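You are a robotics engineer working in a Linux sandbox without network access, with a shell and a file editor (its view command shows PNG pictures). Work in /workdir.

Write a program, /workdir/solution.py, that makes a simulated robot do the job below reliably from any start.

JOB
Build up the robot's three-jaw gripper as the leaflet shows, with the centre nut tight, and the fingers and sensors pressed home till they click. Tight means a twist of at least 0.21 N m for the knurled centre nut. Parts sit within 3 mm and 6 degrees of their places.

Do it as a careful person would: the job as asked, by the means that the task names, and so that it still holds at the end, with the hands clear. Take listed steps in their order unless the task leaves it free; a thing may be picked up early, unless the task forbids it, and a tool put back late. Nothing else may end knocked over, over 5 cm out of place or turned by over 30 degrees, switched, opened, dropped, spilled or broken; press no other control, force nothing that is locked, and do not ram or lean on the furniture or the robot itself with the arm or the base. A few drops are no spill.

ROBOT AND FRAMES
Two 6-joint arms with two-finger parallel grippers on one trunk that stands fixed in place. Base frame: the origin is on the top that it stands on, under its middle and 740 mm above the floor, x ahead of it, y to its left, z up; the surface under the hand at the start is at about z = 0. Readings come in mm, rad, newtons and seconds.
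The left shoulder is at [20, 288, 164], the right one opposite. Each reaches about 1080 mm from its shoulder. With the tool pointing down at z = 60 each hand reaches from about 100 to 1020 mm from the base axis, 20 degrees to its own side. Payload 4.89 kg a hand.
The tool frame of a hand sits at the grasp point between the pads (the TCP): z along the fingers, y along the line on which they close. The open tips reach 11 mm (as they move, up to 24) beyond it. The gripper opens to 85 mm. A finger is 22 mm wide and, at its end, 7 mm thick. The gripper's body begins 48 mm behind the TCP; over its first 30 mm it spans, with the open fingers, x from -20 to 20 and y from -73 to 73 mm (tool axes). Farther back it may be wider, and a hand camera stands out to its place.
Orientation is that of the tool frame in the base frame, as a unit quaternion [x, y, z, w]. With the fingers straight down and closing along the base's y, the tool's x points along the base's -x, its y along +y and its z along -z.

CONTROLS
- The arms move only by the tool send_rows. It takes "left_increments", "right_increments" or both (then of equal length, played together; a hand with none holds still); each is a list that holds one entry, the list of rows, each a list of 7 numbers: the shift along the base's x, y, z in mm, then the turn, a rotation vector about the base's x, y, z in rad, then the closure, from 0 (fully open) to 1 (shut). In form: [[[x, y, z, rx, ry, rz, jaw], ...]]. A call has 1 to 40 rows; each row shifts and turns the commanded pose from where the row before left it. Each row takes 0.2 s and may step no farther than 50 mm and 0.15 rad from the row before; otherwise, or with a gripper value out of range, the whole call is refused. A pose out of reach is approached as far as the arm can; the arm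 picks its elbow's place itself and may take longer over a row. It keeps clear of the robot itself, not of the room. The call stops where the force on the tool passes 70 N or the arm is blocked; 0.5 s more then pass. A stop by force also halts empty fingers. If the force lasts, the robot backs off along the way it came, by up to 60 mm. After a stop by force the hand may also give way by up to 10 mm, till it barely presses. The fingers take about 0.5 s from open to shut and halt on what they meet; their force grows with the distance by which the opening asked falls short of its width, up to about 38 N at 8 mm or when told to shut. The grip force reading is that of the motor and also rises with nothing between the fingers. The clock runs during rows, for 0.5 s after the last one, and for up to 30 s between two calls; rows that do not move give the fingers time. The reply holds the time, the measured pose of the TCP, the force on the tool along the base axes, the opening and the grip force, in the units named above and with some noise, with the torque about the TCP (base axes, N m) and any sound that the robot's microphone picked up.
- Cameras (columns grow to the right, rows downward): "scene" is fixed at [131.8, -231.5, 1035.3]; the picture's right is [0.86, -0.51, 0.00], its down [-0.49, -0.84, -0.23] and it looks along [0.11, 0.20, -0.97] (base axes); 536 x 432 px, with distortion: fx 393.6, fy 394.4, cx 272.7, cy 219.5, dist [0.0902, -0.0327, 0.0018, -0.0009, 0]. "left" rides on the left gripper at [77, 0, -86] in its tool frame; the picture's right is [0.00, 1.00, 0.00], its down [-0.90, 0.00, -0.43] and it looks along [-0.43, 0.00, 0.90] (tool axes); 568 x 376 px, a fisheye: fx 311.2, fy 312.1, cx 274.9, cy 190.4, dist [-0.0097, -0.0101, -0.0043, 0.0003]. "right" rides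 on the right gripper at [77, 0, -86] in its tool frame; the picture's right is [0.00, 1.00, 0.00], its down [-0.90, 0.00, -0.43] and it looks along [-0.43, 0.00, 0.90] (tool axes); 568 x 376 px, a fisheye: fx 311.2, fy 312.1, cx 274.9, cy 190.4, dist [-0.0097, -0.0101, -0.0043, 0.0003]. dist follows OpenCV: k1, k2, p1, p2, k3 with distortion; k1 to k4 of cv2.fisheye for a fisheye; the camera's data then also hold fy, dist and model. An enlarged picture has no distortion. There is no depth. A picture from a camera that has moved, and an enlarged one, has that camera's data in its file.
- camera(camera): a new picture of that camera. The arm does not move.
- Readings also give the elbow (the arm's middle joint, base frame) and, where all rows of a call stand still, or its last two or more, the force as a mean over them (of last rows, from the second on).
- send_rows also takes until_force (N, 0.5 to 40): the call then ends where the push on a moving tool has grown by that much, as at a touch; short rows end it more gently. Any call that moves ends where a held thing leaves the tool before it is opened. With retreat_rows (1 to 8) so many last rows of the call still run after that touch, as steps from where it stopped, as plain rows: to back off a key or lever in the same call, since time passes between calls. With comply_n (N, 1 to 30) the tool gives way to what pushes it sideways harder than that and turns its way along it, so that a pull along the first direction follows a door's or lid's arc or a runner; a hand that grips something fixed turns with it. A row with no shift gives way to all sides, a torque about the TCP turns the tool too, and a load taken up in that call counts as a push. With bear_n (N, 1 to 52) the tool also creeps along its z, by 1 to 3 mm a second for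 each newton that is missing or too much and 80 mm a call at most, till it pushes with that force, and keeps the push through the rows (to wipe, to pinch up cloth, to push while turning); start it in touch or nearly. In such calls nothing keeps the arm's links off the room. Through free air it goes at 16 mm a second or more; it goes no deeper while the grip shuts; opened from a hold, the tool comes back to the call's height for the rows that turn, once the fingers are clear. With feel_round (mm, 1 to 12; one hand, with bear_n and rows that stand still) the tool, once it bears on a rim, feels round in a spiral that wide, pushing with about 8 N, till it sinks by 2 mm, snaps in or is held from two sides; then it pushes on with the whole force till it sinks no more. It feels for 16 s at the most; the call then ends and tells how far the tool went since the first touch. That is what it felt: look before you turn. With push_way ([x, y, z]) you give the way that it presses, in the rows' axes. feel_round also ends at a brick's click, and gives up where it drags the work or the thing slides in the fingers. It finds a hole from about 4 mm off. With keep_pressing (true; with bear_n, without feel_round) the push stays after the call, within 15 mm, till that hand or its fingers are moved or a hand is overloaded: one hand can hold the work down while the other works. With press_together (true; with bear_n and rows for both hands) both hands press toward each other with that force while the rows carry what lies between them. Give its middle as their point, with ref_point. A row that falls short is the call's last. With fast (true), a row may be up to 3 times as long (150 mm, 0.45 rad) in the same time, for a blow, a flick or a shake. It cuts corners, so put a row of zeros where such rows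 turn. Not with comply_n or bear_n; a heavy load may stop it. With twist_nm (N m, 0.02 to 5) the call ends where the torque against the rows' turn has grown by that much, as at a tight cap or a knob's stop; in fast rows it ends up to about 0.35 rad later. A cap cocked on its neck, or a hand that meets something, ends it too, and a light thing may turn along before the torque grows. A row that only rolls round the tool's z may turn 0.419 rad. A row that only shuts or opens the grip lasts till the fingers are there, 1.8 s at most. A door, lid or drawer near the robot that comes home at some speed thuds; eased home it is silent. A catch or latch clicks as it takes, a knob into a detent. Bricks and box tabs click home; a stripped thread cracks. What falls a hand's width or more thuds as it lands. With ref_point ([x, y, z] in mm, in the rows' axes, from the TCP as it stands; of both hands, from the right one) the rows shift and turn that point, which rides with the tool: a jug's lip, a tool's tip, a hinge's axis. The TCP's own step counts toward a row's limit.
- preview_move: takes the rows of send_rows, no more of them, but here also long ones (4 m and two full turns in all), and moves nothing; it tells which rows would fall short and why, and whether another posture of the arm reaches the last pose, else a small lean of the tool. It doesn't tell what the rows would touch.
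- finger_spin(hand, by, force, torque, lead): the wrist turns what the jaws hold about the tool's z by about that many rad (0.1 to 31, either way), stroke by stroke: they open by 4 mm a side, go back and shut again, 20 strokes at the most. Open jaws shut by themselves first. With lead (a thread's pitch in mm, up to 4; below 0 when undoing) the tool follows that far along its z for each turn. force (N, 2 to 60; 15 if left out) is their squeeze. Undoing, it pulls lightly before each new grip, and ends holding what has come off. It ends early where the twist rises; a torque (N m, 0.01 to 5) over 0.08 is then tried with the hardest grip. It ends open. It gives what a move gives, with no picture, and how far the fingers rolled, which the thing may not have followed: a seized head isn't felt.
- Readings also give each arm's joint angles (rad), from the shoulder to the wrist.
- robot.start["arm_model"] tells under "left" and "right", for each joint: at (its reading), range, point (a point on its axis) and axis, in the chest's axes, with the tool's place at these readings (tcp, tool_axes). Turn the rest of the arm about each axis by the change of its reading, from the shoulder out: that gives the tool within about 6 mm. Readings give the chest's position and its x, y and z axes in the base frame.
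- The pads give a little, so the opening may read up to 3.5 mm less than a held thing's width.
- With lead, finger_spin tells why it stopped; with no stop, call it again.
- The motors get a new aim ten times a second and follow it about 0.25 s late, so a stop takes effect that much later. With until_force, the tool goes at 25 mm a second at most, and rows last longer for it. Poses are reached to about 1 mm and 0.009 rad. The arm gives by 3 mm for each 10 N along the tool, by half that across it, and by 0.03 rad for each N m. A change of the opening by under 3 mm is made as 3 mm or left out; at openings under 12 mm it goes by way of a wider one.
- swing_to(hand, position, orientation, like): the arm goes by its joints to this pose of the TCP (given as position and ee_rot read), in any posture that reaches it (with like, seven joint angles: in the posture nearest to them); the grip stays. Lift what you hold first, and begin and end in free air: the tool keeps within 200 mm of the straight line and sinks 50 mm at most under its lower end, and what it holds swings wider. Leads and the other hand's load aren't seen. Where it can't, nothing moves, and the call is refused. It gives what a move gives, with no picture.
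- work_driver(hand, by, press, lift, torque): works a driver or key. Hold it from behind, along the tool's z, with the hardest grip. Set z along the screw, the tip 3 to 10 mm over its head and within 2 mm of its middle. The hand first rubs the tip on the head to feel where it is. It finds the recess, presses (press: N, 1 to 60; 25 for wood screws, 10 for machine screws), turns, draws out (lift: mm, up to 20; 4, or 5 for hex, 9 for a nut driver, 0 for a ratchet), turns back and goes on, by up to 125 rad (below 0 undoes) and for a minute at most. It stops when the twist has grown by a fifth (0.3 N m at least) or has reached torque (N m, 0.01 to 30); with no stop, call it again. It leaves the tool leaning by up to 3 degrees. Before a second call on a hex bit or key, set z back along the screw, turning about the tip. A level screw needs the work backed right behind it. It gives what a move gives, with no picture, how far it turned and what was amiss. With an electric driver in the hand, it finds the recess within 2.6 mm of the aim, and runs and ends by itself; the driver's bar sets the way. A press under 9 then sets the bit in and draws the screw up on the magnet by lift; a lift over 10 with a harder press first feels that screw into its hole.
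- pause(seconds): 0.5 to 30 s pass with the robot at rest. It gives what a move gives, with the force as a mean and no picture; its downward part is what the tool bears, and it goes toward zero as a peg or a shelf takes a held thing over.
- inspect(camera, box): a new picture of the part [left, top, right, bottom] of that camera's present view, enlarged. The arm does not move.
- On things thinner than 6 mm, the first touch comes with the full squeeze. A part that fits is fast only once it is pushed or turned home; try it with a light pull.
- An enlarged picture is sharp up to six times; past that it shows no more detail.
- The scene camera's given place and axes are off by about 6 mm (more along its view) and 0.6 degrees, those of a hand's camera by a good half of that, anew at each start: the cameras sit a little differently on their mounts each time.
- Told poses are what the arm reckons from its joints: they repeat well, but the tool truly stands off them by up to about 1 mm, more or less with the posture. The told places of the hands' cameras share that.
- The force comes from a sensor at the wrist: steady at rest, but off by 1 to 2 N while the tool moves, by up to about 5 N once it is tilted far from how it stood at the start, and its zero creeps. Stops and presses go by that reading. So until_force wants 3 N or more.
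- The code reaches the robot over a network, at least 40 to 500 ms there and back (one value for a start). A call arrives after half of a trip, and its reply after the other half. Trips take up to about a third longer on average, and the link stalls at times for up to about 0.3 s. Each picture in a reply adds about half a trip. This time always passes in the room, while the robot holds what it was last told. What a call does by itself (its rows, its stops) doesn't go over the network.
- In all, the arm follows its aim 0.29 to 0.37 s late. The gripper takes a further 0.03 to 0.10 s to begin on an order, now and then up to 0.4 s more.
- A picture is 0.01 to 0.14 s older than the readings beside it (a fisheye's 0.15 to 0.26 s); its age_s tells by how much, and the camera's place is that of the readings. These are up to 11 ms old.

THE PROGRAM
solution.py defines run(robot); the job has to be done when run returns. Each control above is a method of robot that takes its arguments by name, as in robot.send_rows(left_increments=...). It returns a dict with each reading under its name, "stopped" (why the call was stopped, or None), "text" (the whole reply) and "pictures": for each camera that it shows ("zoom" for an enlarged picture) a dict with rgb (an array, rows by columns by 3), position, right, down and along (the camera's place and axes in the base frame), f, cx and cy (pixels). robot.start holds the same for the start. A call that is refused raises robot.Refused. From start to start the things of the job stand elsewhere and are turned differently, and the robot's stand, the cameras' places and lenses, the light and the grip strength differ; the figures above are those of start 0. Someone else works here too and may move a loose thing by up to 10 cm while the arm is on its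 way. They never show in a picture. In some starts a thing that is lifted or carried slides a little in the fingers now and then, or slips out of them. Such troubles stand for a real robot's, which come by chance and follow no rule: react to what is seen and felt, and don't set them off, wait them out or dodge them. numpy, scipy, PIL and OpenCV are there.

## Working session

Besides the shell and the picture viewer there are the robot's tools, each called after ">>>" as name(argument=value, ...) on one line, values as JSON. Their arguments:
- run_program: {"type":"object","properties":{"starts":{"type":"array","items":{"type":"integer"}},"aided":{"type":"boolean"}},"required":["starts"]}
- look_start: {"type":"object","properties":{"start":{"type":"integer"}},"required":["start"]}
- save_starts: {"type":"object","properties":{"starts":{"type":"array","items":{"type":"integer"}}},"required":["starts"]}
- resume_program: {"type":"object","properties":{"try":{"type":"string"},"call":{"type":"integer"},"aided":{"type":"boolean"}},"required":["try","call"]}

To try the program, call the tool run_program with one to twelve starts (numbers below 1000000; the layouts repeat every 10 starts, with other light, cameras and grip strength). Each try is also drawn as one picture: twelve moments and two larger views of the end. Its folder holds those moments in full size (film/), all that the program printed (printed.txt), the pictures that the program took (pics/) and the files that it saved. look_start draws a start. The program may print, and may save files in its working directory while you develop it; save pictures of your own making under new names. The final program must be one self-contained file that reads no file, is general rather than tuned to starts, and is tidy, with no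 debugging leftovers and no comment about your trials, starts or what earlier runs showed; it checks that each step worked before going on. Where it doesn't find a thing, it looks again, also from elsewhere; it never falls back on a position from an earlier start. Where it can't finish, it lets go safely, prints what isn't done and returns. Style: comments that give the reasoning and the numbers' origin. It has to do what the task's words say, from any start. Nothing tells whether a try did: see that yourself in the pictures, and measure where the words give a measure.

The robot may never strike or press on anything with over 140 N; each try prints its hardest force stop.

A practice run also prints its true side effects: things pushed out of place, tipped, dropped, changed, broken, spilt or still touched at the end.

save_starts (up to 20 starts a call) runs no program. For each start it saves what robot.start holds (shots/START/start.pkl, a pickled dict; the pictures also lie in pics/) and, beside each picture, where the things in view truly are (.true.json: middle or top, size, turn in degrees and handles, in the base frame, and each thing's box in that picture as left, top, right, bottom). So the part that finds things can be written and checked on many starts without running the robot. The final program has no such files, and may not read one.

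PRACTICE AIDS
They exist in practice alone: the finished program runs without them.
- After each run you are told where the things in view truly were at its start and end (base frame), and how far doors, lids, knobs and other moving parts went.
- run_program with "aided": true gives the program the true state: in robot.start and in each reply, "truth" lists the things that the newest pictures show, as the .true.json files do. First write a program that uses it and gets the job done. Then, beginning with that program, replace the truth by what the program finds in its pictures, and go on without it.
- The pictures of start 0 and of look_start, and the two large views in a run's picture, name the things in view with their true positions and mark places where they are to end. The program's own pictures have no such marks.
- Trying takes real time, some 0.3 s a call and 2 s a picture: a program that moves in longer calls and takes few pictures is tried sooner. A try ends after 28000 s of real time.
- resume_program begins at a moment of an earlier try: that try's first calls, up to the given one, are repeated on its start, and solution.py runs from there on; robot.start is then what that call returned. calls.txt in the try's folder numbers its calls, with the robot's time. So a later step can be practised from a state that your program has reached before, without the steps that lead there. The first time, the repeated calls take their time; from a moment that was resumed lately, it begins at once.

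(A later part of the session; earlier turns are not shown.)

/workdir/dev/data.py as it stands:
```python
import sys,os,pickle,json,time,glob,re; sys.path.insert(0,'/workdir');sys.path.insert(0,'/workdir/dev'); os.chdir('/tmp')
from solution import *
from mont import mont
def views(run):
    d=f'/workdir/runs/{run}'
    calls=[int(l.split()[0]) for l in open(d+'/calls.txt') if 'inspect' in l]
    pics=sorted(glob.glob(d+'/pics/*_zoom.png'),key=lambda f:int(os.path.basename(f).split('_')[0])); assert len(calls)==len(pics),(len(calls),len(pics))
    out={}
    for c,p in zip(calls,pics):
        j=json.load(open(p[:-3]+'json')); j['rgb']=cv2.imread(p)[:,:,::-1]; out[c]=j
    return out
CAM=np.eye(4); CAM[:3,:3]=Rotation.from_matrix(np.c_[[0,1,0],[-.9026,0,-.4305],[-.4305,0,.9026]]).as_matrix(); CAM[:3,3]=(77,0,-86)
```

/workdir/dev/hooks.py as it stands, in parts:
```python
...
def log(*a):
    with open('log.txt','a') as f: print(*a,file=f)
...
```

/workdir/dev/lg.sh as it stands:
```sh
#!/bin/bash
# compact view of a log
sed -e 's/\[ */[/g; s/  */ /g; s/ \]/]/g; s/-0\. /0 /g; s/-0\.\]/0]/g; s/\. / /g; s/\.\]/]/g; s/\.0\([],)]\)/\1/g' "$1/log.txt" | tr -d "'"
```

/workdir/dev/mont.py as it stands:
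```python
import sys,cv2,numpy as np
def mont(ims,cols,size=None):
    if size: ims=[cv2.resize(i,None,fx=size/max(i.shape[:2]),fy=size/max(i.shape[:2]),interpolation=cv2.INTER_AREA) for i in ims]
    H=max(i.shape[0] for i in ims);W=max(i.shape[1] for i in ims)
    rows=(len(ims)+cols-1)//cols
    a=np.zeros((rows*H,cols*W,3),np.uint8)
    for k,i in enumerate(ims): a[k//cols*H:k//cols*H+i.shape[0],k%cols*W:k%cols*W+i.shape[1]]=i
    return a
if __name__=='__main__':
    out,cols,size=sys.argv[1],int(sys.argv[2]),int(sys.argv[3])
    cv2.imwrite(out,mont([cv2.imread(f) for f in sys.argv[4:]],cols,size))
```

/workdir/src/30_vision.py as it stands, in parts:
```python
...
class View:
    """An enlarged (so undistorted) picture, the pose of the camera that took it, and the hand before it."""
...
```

>>> run_program(starts=[33,36,37,38,39,40], aided=true)

```text
start 33: the program ran to its end; ended at 821 s after 334 calls; force stops 0; side effects: none; picture: runs/018_start33/film.png
truly, at the start (base frame, mm): bronze wedge ring middle [150.0, 32.0, 11.0], turned -120.0 degrees; base jaw middle [296.0, 88.0, 16.0], turned -117.0 degrees; base jaw middle [353.0, 143.0, 16.0], turned -68.0 degrees; base jaw middle [390.0, 260.0, 16.0], turned -93.0 degrees; slotted cover middle [372.0, -152.0, 9.0], turned -93.0 degrees; knurled centre nut middle [101.0, 114.0, 9.0], turned -93.0 degrees; gripper finger middle [233.0, -215.0, 22.0], turned -69.0 degrees; gripper finger middle [105.0, -319.0, 22.0], turned -61.0 degrees; gripper finger middle [287.0, -400.0, 22.0], turned -106.0 degrees; jaw sensor middle [111.0, 265.0, 33.0], turned -81.0 degrees; jaw sensor middle [118.0, 222.0, 33.0], turned -81.0 degrees; lid middle [615.0, -550.0, 160.0], turned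 -90.0 degrees; leaflet middle [629.0, -158.0, 133.0], turned -86.0 degrees; travel mug middle [615.0, -550.0, 77.0], turned -90.0 degrees
truly, at the end (base frame, mm): bronze wedge ring middle [260.0, -50.0, 67.0], turned -149.0 degrees; base jaw middle [292.0, -50.0, 72.0], turned -1.0 degrees; base jaw middle [245.0, -23.0, 72.0], turned 120.0 degrees; base jaw middle [244.0, -77.0, 72.0], turned -120.0 degrees; slotted cover middle [260.0, -51.0, 77.0], turned -91.0 degrees; knurled centre nut middle [260.0, -50.0, 95.0], turned -172.0 degrees; gripper finger middle [292.0, -50.0, 99.0], turned 171.0 degrees; gripper finger middle [245.0, -23.0, 99.0], turned -15.0 degrees; gripper finger middle [244.0, -77.0, 99.0], turned 45.0 degrees; jaw sensor middle [289.0, -100.0, 63.0], turned -82.0 degrees; jaw sensor middle [289.0, 0.0, 63.0], turned 39.0 degrees
Setback: the centre nut has to be put down for a better hold
The gripper is built up.

start 36: the program ran to its end; ended at 714 s after 300 calls; force stops 0; side effects: none; picture: runs/018_start36/film.png
truly, at the start (base frame, mm): bronze wedge ring middle [119.0, 59.0, 11.0], turned -124.0 degrees; base jaw middle [351.0, 83.0, 16.0], turned -90.0 degrees; base jaw middle [271.0, 232.0, 16.0], turned -66.0 degrees; base jaw middle [228.0, 243.0, 16.0], turned -124.0 degrees; slotted cover middle [338.0, -183.0, 9.0], turned -103.0 degrees; knurled centre nut middle [214.0, 160.0, 9.0], turned -119.0 degrees; gripper finger middle [100.0, -110.0, 22.0], turned -61.0 degrees; gripper finger middle [234.0, -177.0, 22.0], turned -105.0 degrees; gripper finger middle [153.0, -293.0, 22.0], turned -61.0 degrees; jaw sensor middle [111.0, 235.0, 33.0], turned -82.0 degrees; jaw sensor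 middle [117.0, 191.0, 33.0], turned -82.0 degrees; leaflet middle [629.0, -119.0, 133.0], turned -99.0 degrees; lid middle [615.0, -500.0, 160.0], turned -90.0 degrees; travel mug middle [615.0, -500.0, 77.0], turned -90.0 degrees; tape measure middle [615.0, 430.0, 33.0], turned -65.0 degrees
truly, at the end (base frame, mm): bronze wedge ring middle [260.0, 0.0, 67.0], turned -154.0 degrees; base jaw middle [292.0, 0.0, 72.0], turned 0.0 degrees; base jaw middle [244.0, 27.0, 72.0], turned 120.0 degrees; base jaw middle [244.0, -27.0, 72.0], turned -120.0 degrees; slotted cover middle [260.0, -1.0, 77.0], turned -90.0 degrees; knurled centre nut middle [260.0, 0.0, 95.0], turned -154.0 degrees; gripper finger middle [292.0, 0.0, 99.0], turned -31.0 degrees; gripper finger middle [244.0, 27.0, 99.0], turned 16.0 degrees; gripper finger middle [244.0, -27.0, 99.0], turned 90.0 degrees; jaw sensor middle [289.0, -50.0, 63.0], turned -82.0 degrees; jaw sensor middle [289.0, 50.0, 63.0], turned 4.0 degrees
The gripper is built up.

start 37: the program ran to its end; ended at 1449 s after 547 calls; force stops 0; side effects: none; picture: runs/018_start37/film.png
truly, at the start (base frame, mm): bronze wedge ring middle [198.0, 139.0, 11.0], turned -80.0 degrees; base jaw middle [313.0, 121.0, 16.0], turned -87.0 degrees; base jaw middle [379.0, 91.0, 16.0], turned -123.0 degrees; base jaw middle [241.0, 327.0, 16.0], turned -125.0 degrees; slotted cover middle [371.0, -63.0, 9.0], turned -121.0 degrees; knurled centre nut middle [340.0, 248.0, 9.0], turned -69.0 degrees; gripper finger middle [265.0, -144.0, 22.0], turned -92.0 degrees; gripper finger middle [76.0, -145.0, 22.0], turned -107.0 degrees; gripper finger middle [172.0, -377.0, 22.0], turned -108.0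 degrees; jaw sensor middle [154.0, 318.0, 33.0], turned -73.0 degrees; jaw sensor middle [167.0, 276.0, 33.0], turned -73.0 degrees; leaflet middle [621.0, -64.0, 133.0], turned -84.0 degrees; lid middle [615.0, -500.0, 160.0], turned -90.0 degrees; travel mug middle [615.0, -500.0, 77.0], turned -90.0 degrees; tape measure middle [615.0, 430.0, 33.0], turned -65.0 degrees
truly, at the end (base frame, mm): bronze wedge ring middle [260.0, 0.0, 67.0], turned -95.0 degrees; base jaw middle [292.0, 0.0, 72.0], turned 0.0 degrees; base jaw middle [244.0, -27.0, 72.0], turned -120.0 degrees; base jaw middle [245.0, 27.0, 72.0], turned -60.0 degrees; slotted cover middle [260.0, -1.0, 77.0], turned -90.0 degrees; knurled centre nut middle [260.0, 0.0, 95.0], turned -104.0 degrees; gripper finger middle [292.0, 0.0, 99.0], turned 43.0 degrees; gripper finger middle [76.0, -145.0, 22.0], turned -107.0 degrees; gripper finger middle [245.0, 27.0, 99.0], turned 175.0 degrees; jaw sensor middle [154.0, 318.0, 33.0], turned -73.0 degrees; jaw sensor middle [167.0, 276.0, 33.0], turned -73.0 degrees
Setback: the base jaw has to be put down for a better hold
Setback: the centre nut is no longer where it was
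Setback: the centre nut is no longer where it was
Setback: stopped in row 18 (left hand): the held thing left the tool; the commanded pose is now the measured one
Setback: the gripper finger has to be put down for a better hold
Setback: no gripper finger was found within reach
Setback: no gripper finger was found within reach
Setback: no gripper finger was found within reach
Not done: gripper finger, jaw sensor, jaw sensor

start 38: the program ran to its end; ended at 720 s after 288 calls; force stops 0; side effects: none; picture: runs/018_start38/film.png
truly, at the start (base frame, mm): bronze wedge ring middle [208.0, 134.0, 11.0], turned -82.0 degrees; base jaw middle [265.0, 101.0, 16.0], turned -109.0 degrees; base jaw middle [350.0, 160.0, 16.0], turned -60.0 degrees; base jaw middle [383.0, 275.0, 16.0], turned -95.0 degrees; slotted cover middle [327.0, -137.0, 9.0], turned -100.0 degrees; knurled centre nut middle [206.0, 252.0, 9.0], turned -71.0 degrees; gripper finger middle [229.0, -161.0, 22.0], turned -88.0 degrees; gripper finger middle [96.0, -164.0, 22.0], turned -66.0 degrees; gripper finger middle [179.0, -360.0, 22.0], turned -127.0 degrees; jaw sensor middle [143.0, 310.0, 33.0], turned -83.0 degrees; jaw sensor middle [149.0, 266.0, 33.0], turned -83.0 degrees; leaflet middle [612.0, 69.0, 133.0], turned -83.0 degrees; lid middle [615.0, -500.0, 160.0], turned -90.0 degrees; travel mug middle [615.0, -500.0, 77.0], turned -90.0 degrees; tape measure middle [615.0, 430.0, 33.0], turned -65.0 degrees
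truly, at the end (base frame, mm): bronze wedge ring middle [260.0, 0.0, 67.0], turned -96.0 degrees; base jaw middle [291.0, 0.0, 72.0], turned 0.0 degrees; base jaw middle [245.0, 26.0, 72.0], turned 120.0 degrees; base jaw middle [245.0, -26.0, 72.0], turned 60.0 degrees; slotted cover middle [259.0, 0.0, 77.0], turned -90.0 degrees; knurled centre nut middle [260.0, 0.0, 95.0], turned -58.0 degrees; gripper finger middle [291.0, 0.0, 99.0], turned 152.0 degrees; gripper finger middle [245.0, 26.0, 99.0], turned 85.0 degrees; gripper finger middle [245.0, -26.0, 99.0], turned 52.0 degrees; jaw sensor middle [289.0, -50.0, 63.0], turned -52.0 degrees; jaw sensor middle [289.0, 50.0, 63.0], turned 97.0 degrees
The gripper is built up.

start 39: the program ran to its end; ended at 923 s after 378 calls; force stops 0; side effects: none; picture: runs/018_start39/film.png
truly, at the start (base frame, mm): bronze wedge ring middle [147.0, 159.0, 11.0], turned -109.0 degrees; base jaw middle [202.0, 188.0, 16.0], turned -78.0 degrees; base jaw middle [377.0, 134.0, 16.0], turned -66.0 degrees; base jaw middle [332.0, 297.0, 16.0], turned -80.0 degrees; slotted cover middle [387.0, -151.0, 9.0], turned -61.0 degrees; knurled centre nut middle [80.0, 137.0, 9.0], turned -88.0 degrees; gripper finger middle [158.0, -219.0, 22.0], turned -76.0 degrees; gripper finger middle [319.0, -325.0, 22.0], turned -117.0 degrees; jaw sensor middle [183.0, 318.0, 33.0], turned -123.0 degrees; jaw sensor middle [159.0, 281.0, 33.0], turned -123.0 degrees; lid middle [615.0, -500.0, 160.0], turned -90.0 degrees; leaflet middle [620.0, -51.0, 133.0], turned -94.0 degrees; travel mug middle [615.0, -500.0, 77.0], turned -90.0 degrees; tape measure middle [615.0, 430.0, 33.0], turned -65.0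 degrees
truly, at the end (base frame, mm): bronze wedge ring middle [260.0, 0.0, 67.0], turned -135.0 degrees; base jaw middle [245.0, 26.0, 72.0], turned 120.0 degrees; base jaw middle [292.0, 0.0, 72.0], turned -1.0 degrees; base jaw middle [244.0, -27.0, 72.0], turned 59.0 degrees; slotted cover middle [260.0, 0.0, 77.0], turned 30.0 degrees; knurled centre nut middle [260.0, 0.0, 95.0], turned -133.0 degrees; gripper finger middle [292.0, 0.0, 99.0], turned -167.0 degrees; gripper finger middle [244.0, -27.0, 99.0], turned 3.0 degrees; gripper finger middle [245.0, 26.0, 99.0], turned -107.0 degrees; jaw sensor middle [289.0, -50.0, 63.0], turned -93.0 degrees; jaw sensor middle [289.0, 50.0, 63.0], turned 27.0 degrees
Setback: stopped in row 13 (left hand): the held thing left the tool; the commanded pose is now the measured one
Setback: the gripper finger has to be put down for a better hold
The gripper is built up.

start 40: the program ran to its end; ended at 764 s after 306 calls; force stops 0; side effects: none; picture: runs/018_start40/film.png
truly, at the start (base frame, mm): bronze wedge ring middle [165.0, 2.0, 11.0], turned -78.0 degrees; base jaw middle [200.0, 121.0, 16.0], turned -54.0 degrees; base jaw middle [323.0, 150.0, 16.0], turned -58.0 degrees; base jaw middle [331.0, 210.0, 16.0], turned -78.0 degrees; slotted cover middle [243.0, -184.0, 9.0], turned -107.0 degrees; knurled centre nut middle [148.0, 178.0, 9.0], turned -85.0 degrees; gripper finger middle [139.0, -154.0, 22.0], turned -117.0 degrees; gripper finger middle [180.0, -280.0, 22.0], turned -78.0 degrees; gripper finger middle [292.0, -330.0, 22.0], turned -73.0 degrees; jaw sensor middle [93.0, 305.0, 33.0], turned -94.0 degrees; jaw sensor middle [90.0, 261.0, 33.0],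 turned -94.0 degrees; lid middle [615.0, -550.0, 160.0], turned -90.0 degrees; leaflet middle [654.0, -20.0, 133.0], turned -89.0 degrees; travel mug middle [615.0, -550.0, 77.0], turned -90.0 degrees
truly, at the end (base frame, mm): bronze wedge ring middle [260.0, -50.0, 67.0], turned -94.0 degrees; base jaw middle [290.0, -50.0, 72.0], turned 0.0 degrees; base jaw middle [245.0, -24.0, 72.0], turned 120.0 degrees; base jaw middle [244.0, -77.0, 72.0], turned 60.0 degrees; slotted cover middle [260.0, -50.0, 77.0], turned -90.0 degrees; knurled centre nut middle [260.0, -50.0, 95.0], turned -130.0 degrees; gripper finger middle [290.0, -50.0, 99.0], turned -147.0 degrees; gripper finger middle [244.0, -77.0, 99.0], turned 72.0 degrees; gripper finger middle [245.0, -24.0, 99.0], turned 32.0 degrees; jaw sensor middle [289.0, -100.0, 63.0], turned -94.0 degrees; jaw sensor middle [289.0, 0.0, 63.0], turned 26.0 degrees
The gripper is built up.
```

```bash
cd /workdir; dev/lg.sh runs/018_start37 | grep "=== \|SETBACK\|table\|preview\|set down\|study\| TRUE \[\|sight \[(" | cut -c1-190 | uniq -c | sed -n '1,75p'; echo; dev/lg.sh runs/018_start39 | awk '/=== step 6/,/=== step 9/' | grep "=== \|SETBACK\|table\|preview\|set down\|study\| TRUE \[\|sight \[(" | cut -c1-190 | uniq -c
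```

```text
      1  sight [(block, [162, 299, 12], 0), (sensor, [167, 276, 35], 0), (sensor, [154, 318, 35], 0), (cover, [366, -57, 10], 0), (ring, [197, 140, 11], 0), (jaw, [376, 93, 16], 0), (jaw, [310, 122,
      1  sight [(cover, [368, -66, 10], 0), (jaw, [377, 86, 16], 0), (jaw, [312, 116, 16], 0), (finger, [266, -145, 23], 0), (finger, [174, -378, 23], 0), (finger, [77, -146, 23], 0)]
      1 === step 0 call 23 t=74 real=104
      1  sight [(ring, [198, 139, 11], 0.86)]
      1 wedge ring right table [197.6 139.5 -0.3] r[0 0 0] 0.6 hold [0 0 36.6] r[0 0 180] lean 0 w 20.0
      1 === step 1 call 48 t=127 real=196
      1  sight [(jaw, [313, 121, 16], 0.73), (jaw, [378, 91, 16], 0.88)]
      1 base jaw right table [313.7 120.8 -0.1] r[0 0 92.9] 0.76 hold [0 0 37.2] r[0 0 0] lean 0 w 10.0
      1 === step 2 call 71 t=173 real=270
      1  sight [(finger, [324, 46, 23], 0), (finger, [382, 91, 23], 0)]
      1  sight [(jaw, [182, 304, 16], 0), (jaw, [240, 327, 16], 0.77), (jaw, [174, 329, 16], 0), (jaw, [190, 277, 16], 0)]
      1 base jaw right table [240.7 327.5 0] r[0 0 54.2] 0.72 hold [0 0 37.2] r[0 0 180] lean 0 w 10.0
      1 SETBACK the base jaw has to be put down for a better hold call 85
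      1  set down [200.1 160 0.3] r[-0.7 -0.1 24.6] tilt 0 height 0.2
      1  sight [(jaw, [199, 159, 16], 0.83)]
      1 base jaw right table [199.4 159.2 0] r[0 0 25.2] 0.72 hold [0 0 37.2] r[0 0 180] lean 0 w 10.0
      1 === step 3 call 131 t=303 real=476
      1  sight [(block, [161, 298, 12], 0.67), (sensor, [154, 318, 35], 0.81), (sensor, [167, 277, 35], 0.81)]
      1  sight [(block, [161, 298, 12], 0.67), (sensor, [155, 318, 35], 0.64), (sensor, [167, 276, 35], 0.83)]
      1  sight [(block, [160, 298, 12], 0.57), (sensor, [154, 319, 35], 0.75), (sensor, [167, 277, 35], 0.73)]
      1  sight [(block, [162, 299, 12], 0), (sensor, [167, 276, 35], 0), (sensor, [154, 318, 35], 0), (cover, [367, -57, 10], 0), (jaw, [375, 93, 16], 0), (nut, [343, 250, 10], 0)]
      1  sight [(cover, [366, -63, 10], 0), (jaw, [377, 86, 16], 0), (finger, [266, -146, 23], 0), (finger, [173, -378, 23], 0), (finger, [77, -146, 23], 0)]
      1  sight [(jaw, [380, 92, 16], 0.9)]
      1 base jaw right table [379.4 91.4 -0.1] r[0 -0.1 57.8] 0.75 hold [0 0 37.2] r[0 0 0] lean 0 w 10.0
      1 === step 4 call 164 t=375 real=589
      1  sight [(cover, [371, -63, 10], 0.9)]
      1 slotted cover right table [371 -62.7 0.1] r[0 0.1 88.8] 0.84 hold [-1.5 2.6 32.1] r[0 0 -60] lean 0 w 34.0
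      1 === step 5 call 190 t=429 real=687
      1  sight [(nut, [339, 249, 10], 0.92)]
      1 centre nut right table [339.2 248.4 -0.1] r[0 0 0] 0.36 hold [0 0 29.2] r[0 0 60] lean 0 w 28.0
      1 SETBACK the centre nut is no longer where it was call 196
      1  sight [(nut, [339, 248, 10], 0.94)]
      1 centre nut right table [339.7 248.3 -0.1] r[0 0 0] 0.39 hold [0 0 29.2] r[0 0 120] lean 0 w 28.0
      1 SETBACK the centre nut is no longer where it was call 216
      1  sight [(nut, [339, 248, 10], 0.88)]
      1 centre nut right table [339.6 248.7 -0.1] r[0 0 0] 0.72 hold [0 0 29.2] r[0 0 180] lean 0 w 28.0
      1 === step 6 call 262 t=729 real=1215
      1  sight [(finger, [266, -144, 23], 0.82)]
      1 gripper finger right table [265.8 -144 0] r[0 0 0] 0.94 hold [0 0 30.2] r[0 0 30] lean 0 w 15.0
      1 === step 7 call 285 t=779 real=1330
      1  sight [(finger, [171, -376, 22], 0.9)]
      1 gripper finger left table [171.6 -376.2 -0.1] r[0 0.1 0] 0.84 hold [6.7 0 32.3] r[25.1 0 178.2] lean -16 w 15.0
      1 SETBACK stopped in row 18 (left hand): the held thing left the tool; the commanded pose is now the measured one call 303
      1  sight [(block, [162, 299, 12], 0), (sensor, [166, 276, 35], 0), (sensor, [154, 318, 35], 0), (finger, [347, -126, 23], 0)]
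      1  sight [(finger, [350, -134, 23], 0), (finger, [77, -145, 23], 0)]
      1  sight [(finger, [353, -129, 23], 0), (finger, [368, -126, 23], 0)]
      1  study gripper finger [374.2 -128.5 8.1] r[122.1 11.2 -121.5] centre [352.9 -132.5 8] tilt 90 0.8 standing 0.25 call 329
      1  TRUE [(finger, [354, -133, 8], 90)]
      1 gripper finger left table [375 -128 7.6] r[122 11.4 -121.4] 0.79 hold [-22 0 26.5] r[83.5 0 -159.5] lean -35 w 15.0
      1 SETBACK the gripper finger has to be put down for a better hold call 337
      1  set down [280.3 -160.5 0.9] r[-0.1 0.4 -139.8] tilt 0 height 0.8
      1  sight [(finger, [280, -159, 23], 0.76)]
      1 gripper finger left table [280.3 -160 0] r[0.1 0 0] 0.94 hold [0 0 30.2] r[0 0 30] lean 0 w 15.0
      1 === step 8 call 384 t=1025 real=1782
      1  sight [(block, [162, 299, 12], 0), (sensor, [167, 276, 35], 0), (sensor, [154, 318, 35], 0)]
      1  sight [(finger, [77, -145, 23], 0)]
      1  sight [(block, [300, 30, 22], 0.66), (finger, [321, -29, 33], 0), (finger, [318, -30, 23], 0.57)]
      1  study gripper finger [312.7 -72.4 12.7] r[-80.4 92.5 51.3] centre [315.3 -52.9 3.4] tilt 115 0.44 standing 0.24 call 401
      1  TRUE []
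      1  study gripper finger [295.4 -38.7 23.7] r[24.4 17.1 -117] centre [291.6 -47 43.4] tilt 25 0.39 standing 0.21 call 405
      1  TRUE []
      1  sight [(finger, [211, -41, 33], 0)]
      1  study gripper finger [214.7 -35 62.6] r[-149.4 85.7 22.2] centre [211.1 -30.2 41.7] tilt 164 0.41 standing 0.29 call 421
      1  TRUE []
      1 SETBACK no gripper finger was found within reach call 424
      1  sight [(block, [161, 299, 12], 0), (sensor, [166, 276, 35], 0), (sensor, [153, 318, 35], 0)]
      1  sight [(finger, [77, -145, 23], 0)]
      1  sight [(block, [301, -29, 22], 0.56), (finger, [317, 34, 33], 0), (finger, [328, 40, 23], 0)]
      1  study gripper finger [314.5 55.9 36.9] r[-106.7 125.7 23.6] centre [314.4 63.7 16.6] tilt 159 0.4 standing 0.31 call 452
      1  TRUE []
      1  study gripper finger [314.5 20.4 10.1] r[0 0 0] centre [314.5 20.4 31.9] tilt 0 0.37 standing 0.37 call 456
      1  TRUE []
      1  sight [(finger, [249, 59, 33], 0), (finger, [299, 12, 33], 0.95), (finger, [300, 9, 33], 1)]
      1  sight [(block, [256, -60, 22], 0)]
      1 SETBACK no gripper finger was found within reach call 476

      1 === step 6 call 164 t=482 real=867
      1  sight [(finger, [158, -220, 23], 0.79)]
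      1 gripper finger left table [158.2 -219.9 0] r[0 -0.1 0] 0.89 hold [0 0 30.2] r[0 0 -90] lean 0 w 15.0
      1 === step 7 call 190 t=538 real=976
      1  sight [(finger, [93, -286, 23], 0.88)]
      1 gripper finger left table [93.3 -285.4 -0.1] r[-0.1 0 0] 0.88 hold [3.3 5.8 32.3] r[-16.7 -9.7 -119.1] lean -16 w 15.0
      1 SETBACK stopped in row 13 (left hand): the held thing left the tool; the commanded pose is now the measured one call 215
      1  sight [(block, [175, 298, 12], 0), (sensor, [184, 316, 35], 0), (sensor, [160, 279, 35], 0), (finger, [530, 152, 23], 0), (finger, [515, -25, 23], 0)]
      1  sight [(finger, [513, -66, 23], 0), (finger, [506, -148, 23], 0), (finger, [319, -326, 23], 0), (finger, [115, -190, 23], 0)]
      1  sight [(finger, [122, -188, 23], 0)]
      1  study gripper finger [137.4 -184.5 8.1] r[117.7 17.4 -117.9] centre [116.7 -191 8.1] tilt 90 0.78 standing 0.25 call 241
      1  TRUE [(finger, [116, -191, 8], 90)]
      1 gripper finger left table [137.9 -184.3 7.6] r[117.8 17.5 -117.8] 0.88 hold [-20.8 0.2 25] r[-82.7 0.3 159.4] lean -35 w 15.0
      1 SETBACK the gripper finger has to be put down for a better hold call 249
      1  set down [160.4 -200.1 -1.8] r[-0.4 0.2 168] tilt 0 height -1.8
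      1  sight [(finger, [161, -201, 23], 0.8)]
      1 gripper finger left table [161.3 -200.8 0] r[-0.1 -0.1 0] 0.9 hold [0 0 30.2] r[0 0 -90] lean 0 w 15.0
      1 === step 8 call 293 t=738 real=1395
      1  sight [(finger, [320, -326, 23], 0.81)]
      1 gripper finger left table [320 -326.1 0] r[0 -0.1 0] 0.94 hold [0 0 30.2] r[0 0 -60] lean 0 w 15.0
      1 === step 9 call 328 t=800 real=1530
```

```bash
cd /workdir && dev/lg.sh runs/018_start37 | awk '/=== step 2/,/call 85/' | cut -c1-200; cd runs/018_start37; ls o0{07,19,21,38,39,47}*; python3 /workdir/dev/mont.py /tmp/m.png 4 480 o007*_sight.jpg o0196_table.jpg o0216_table.jpg o038[5-9]_sight.jpg o039[0-9]_sight.jpg o047*_sight.jpg
```

```text
=== step 2 call 71 t=173 real=270
 sight [(finger, [324, 46, 23], 0), (finger, [382, 91, 23], 0)]
 sight [(jaw, [182, 304, 16], 0), (jaw, [240, 327, 16], 0.77), (jaw, [174, 329, 16], 0), (jaw, [190, 277, 16], 0)]
base jaw right table [240.7 327.5 0] r[0 0 54.2] 0.72 hold [0 0 37.2] r[0 0 180] lean 0 w 10.0
 gripped 9.9 30.1 [0.3 0 0.9] [-0.2 0.2 -0.4] r[0.1 0 -0.1]
 in hand [-1.1 -0.7 -2.6] r[-0.2 -0.1 0.8] 0.73 9.9
 ref [0.8 0 0.1] swing [-0.3 0.2 -1] 0.73
 TRUE-known [-0.2 0.6 -0.5] TRUE-est [-1 -0.1 -0.6] tilt 0
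SETBACK the base jaw has to be put down for a better hold call 85
o0071_seated.jpg
o0074_sight.jpg
o0077_sight.jpg
o0190_seated.jpg
o0193_sight.jpg
o0196_table.jpg
o0210_sight.jpg
o0213_sight.jpg
o0216_table.jpg
o0384_seated.jpg
o0387_sight.jpg
o0390_sight.jpg
o0394_sight.jpg
o0397_sight.jpg
o0470_sight.jpg
o0473_sight.jpg
o0476_sight.jpg
```

View /tmp/m.png

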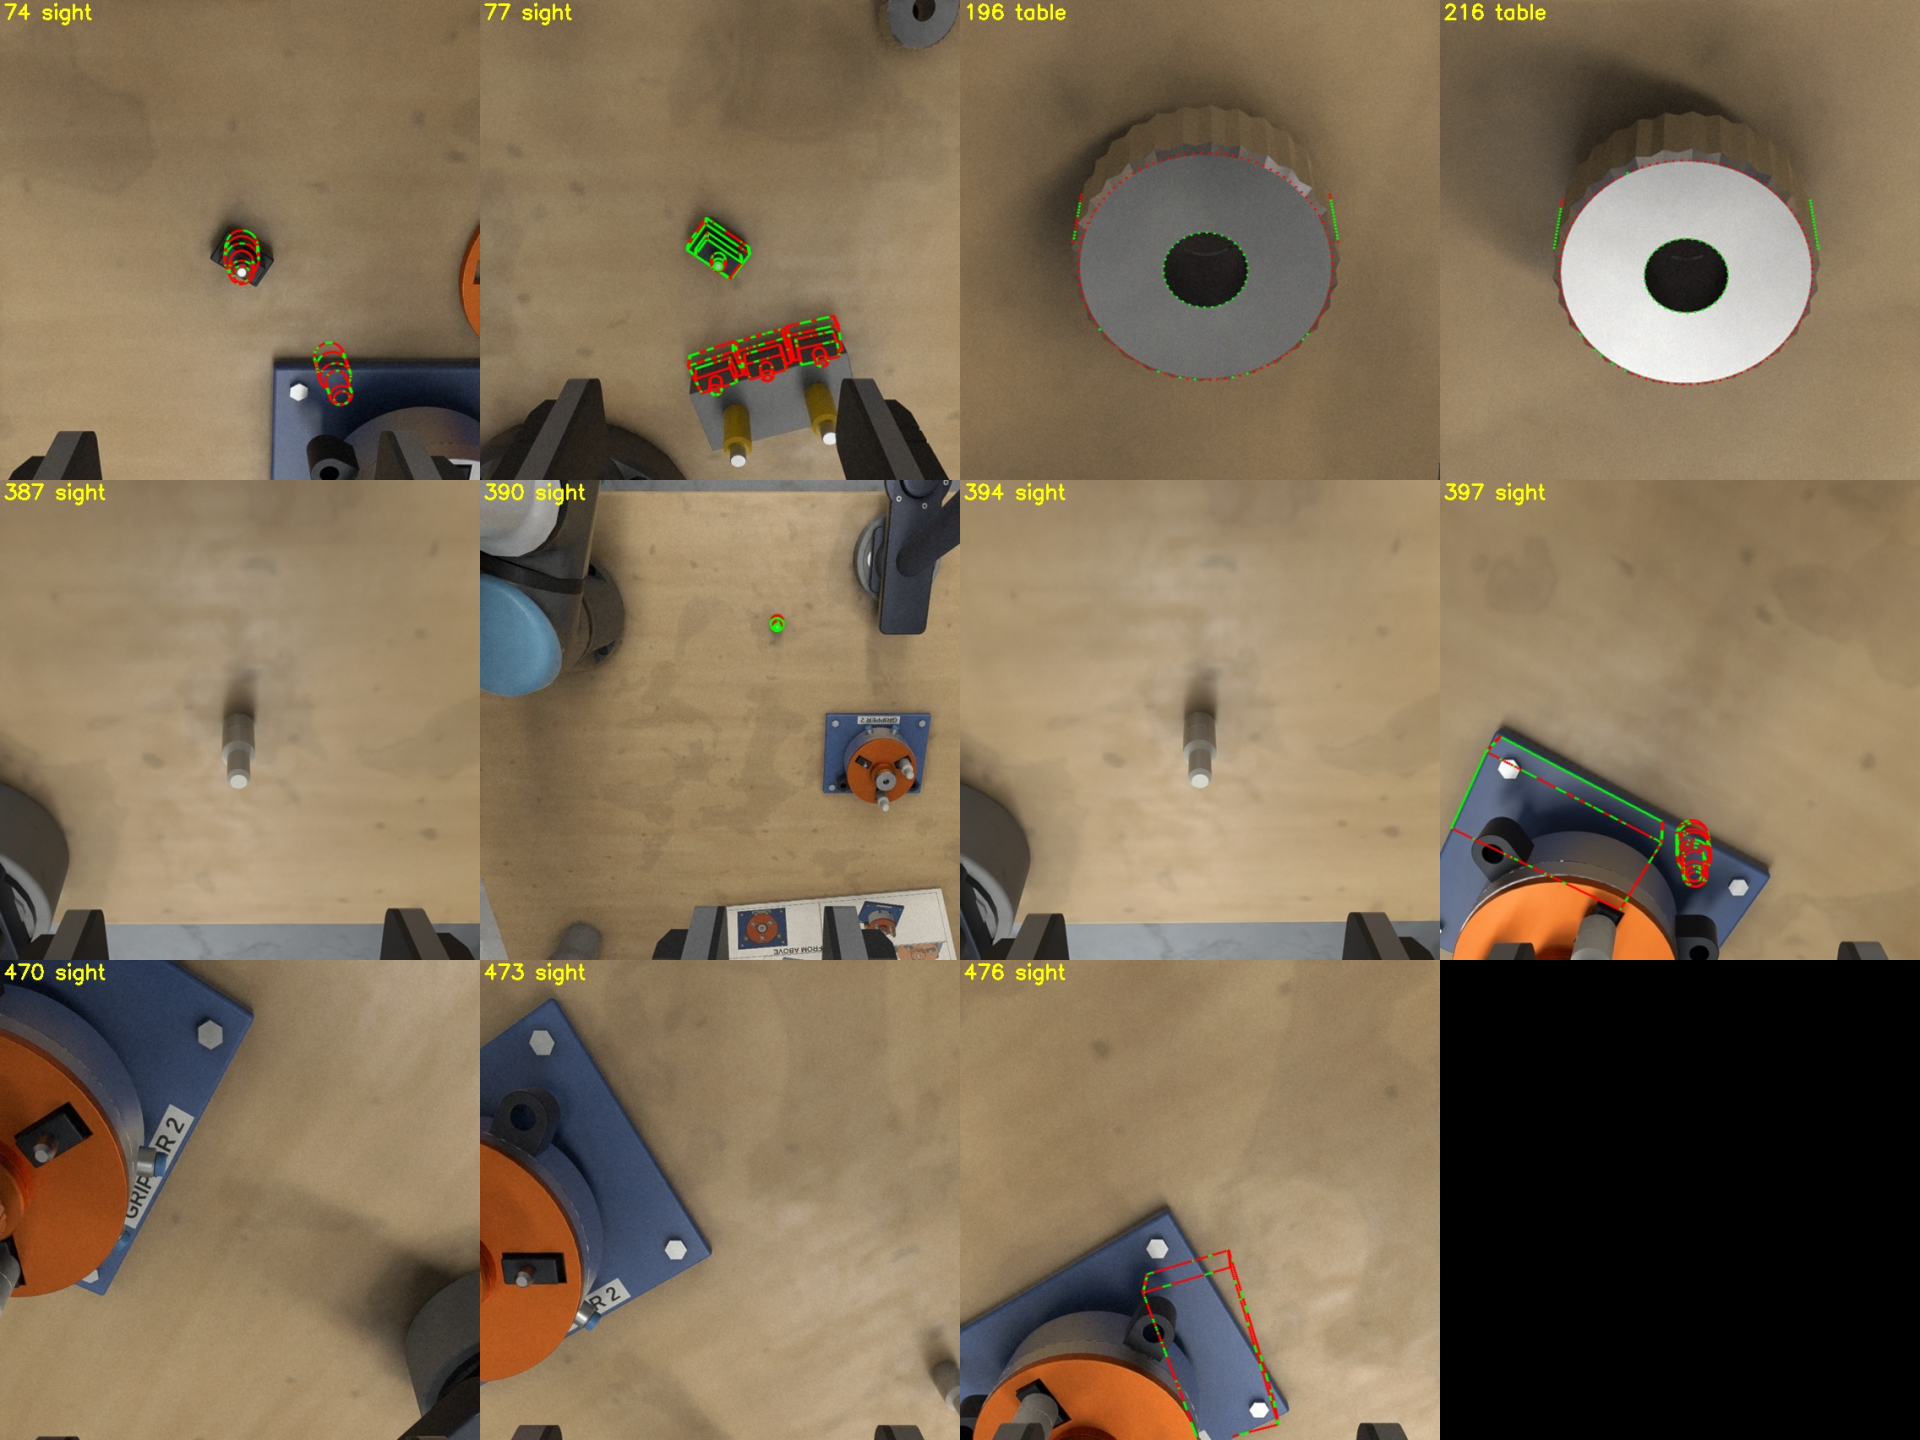

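```bash
cd /workdir/dev; cat > t_col.py <<'E'
from data import *
V=views('018_start37'); fs=[]
for c in (74,77,387,397,476,470):
    v=View(V[c],np.eye(4))
    log_=np.log(cv2.GaussianBlur(v.rgb.astype(np.float32),(0,0),1.0)+8); wood=np.abs(log_[...,0]-log_[...,2]-.5)<.3
    r,g,b=np.moveaxis(log_-np.median(log_[wood],axis=0),2,0); w=r-b
    im=np.zeros(w.shape+(3,),np.uint8)
    for lo,col in ((-9,(120,0,0)),(-.9,(255,0,0)),(-.8,(255,255,0)),(-.7,(0,255,0)),(-.6,(255,255,255)),(-.35,(0,255,255)),(-.2,(0,0,255)),(-.12,(40,60,80))): im[w>lo]=col
    im[g<-.7]//=2
    cv2.imwrite(f'/tmp/c{c}.png',im); fs.append(f'/tmp/c{c}.png'); print(np.exp(np.median(log_[wood],axis=0))-8)
os.system('python3 /workdir/dev/mont.py /tmp/m.png 3 480 '+' '.join(fs))
E
python3 t_col.py
```

```text
[136.19 115.48  86.05]
[136.03 115.91  86.66]
[159.24 138.9  107.33]
[152.44 131.27  99.57]
[155.62 132.55  98.77]
[157.49 135.14 100.69]
```

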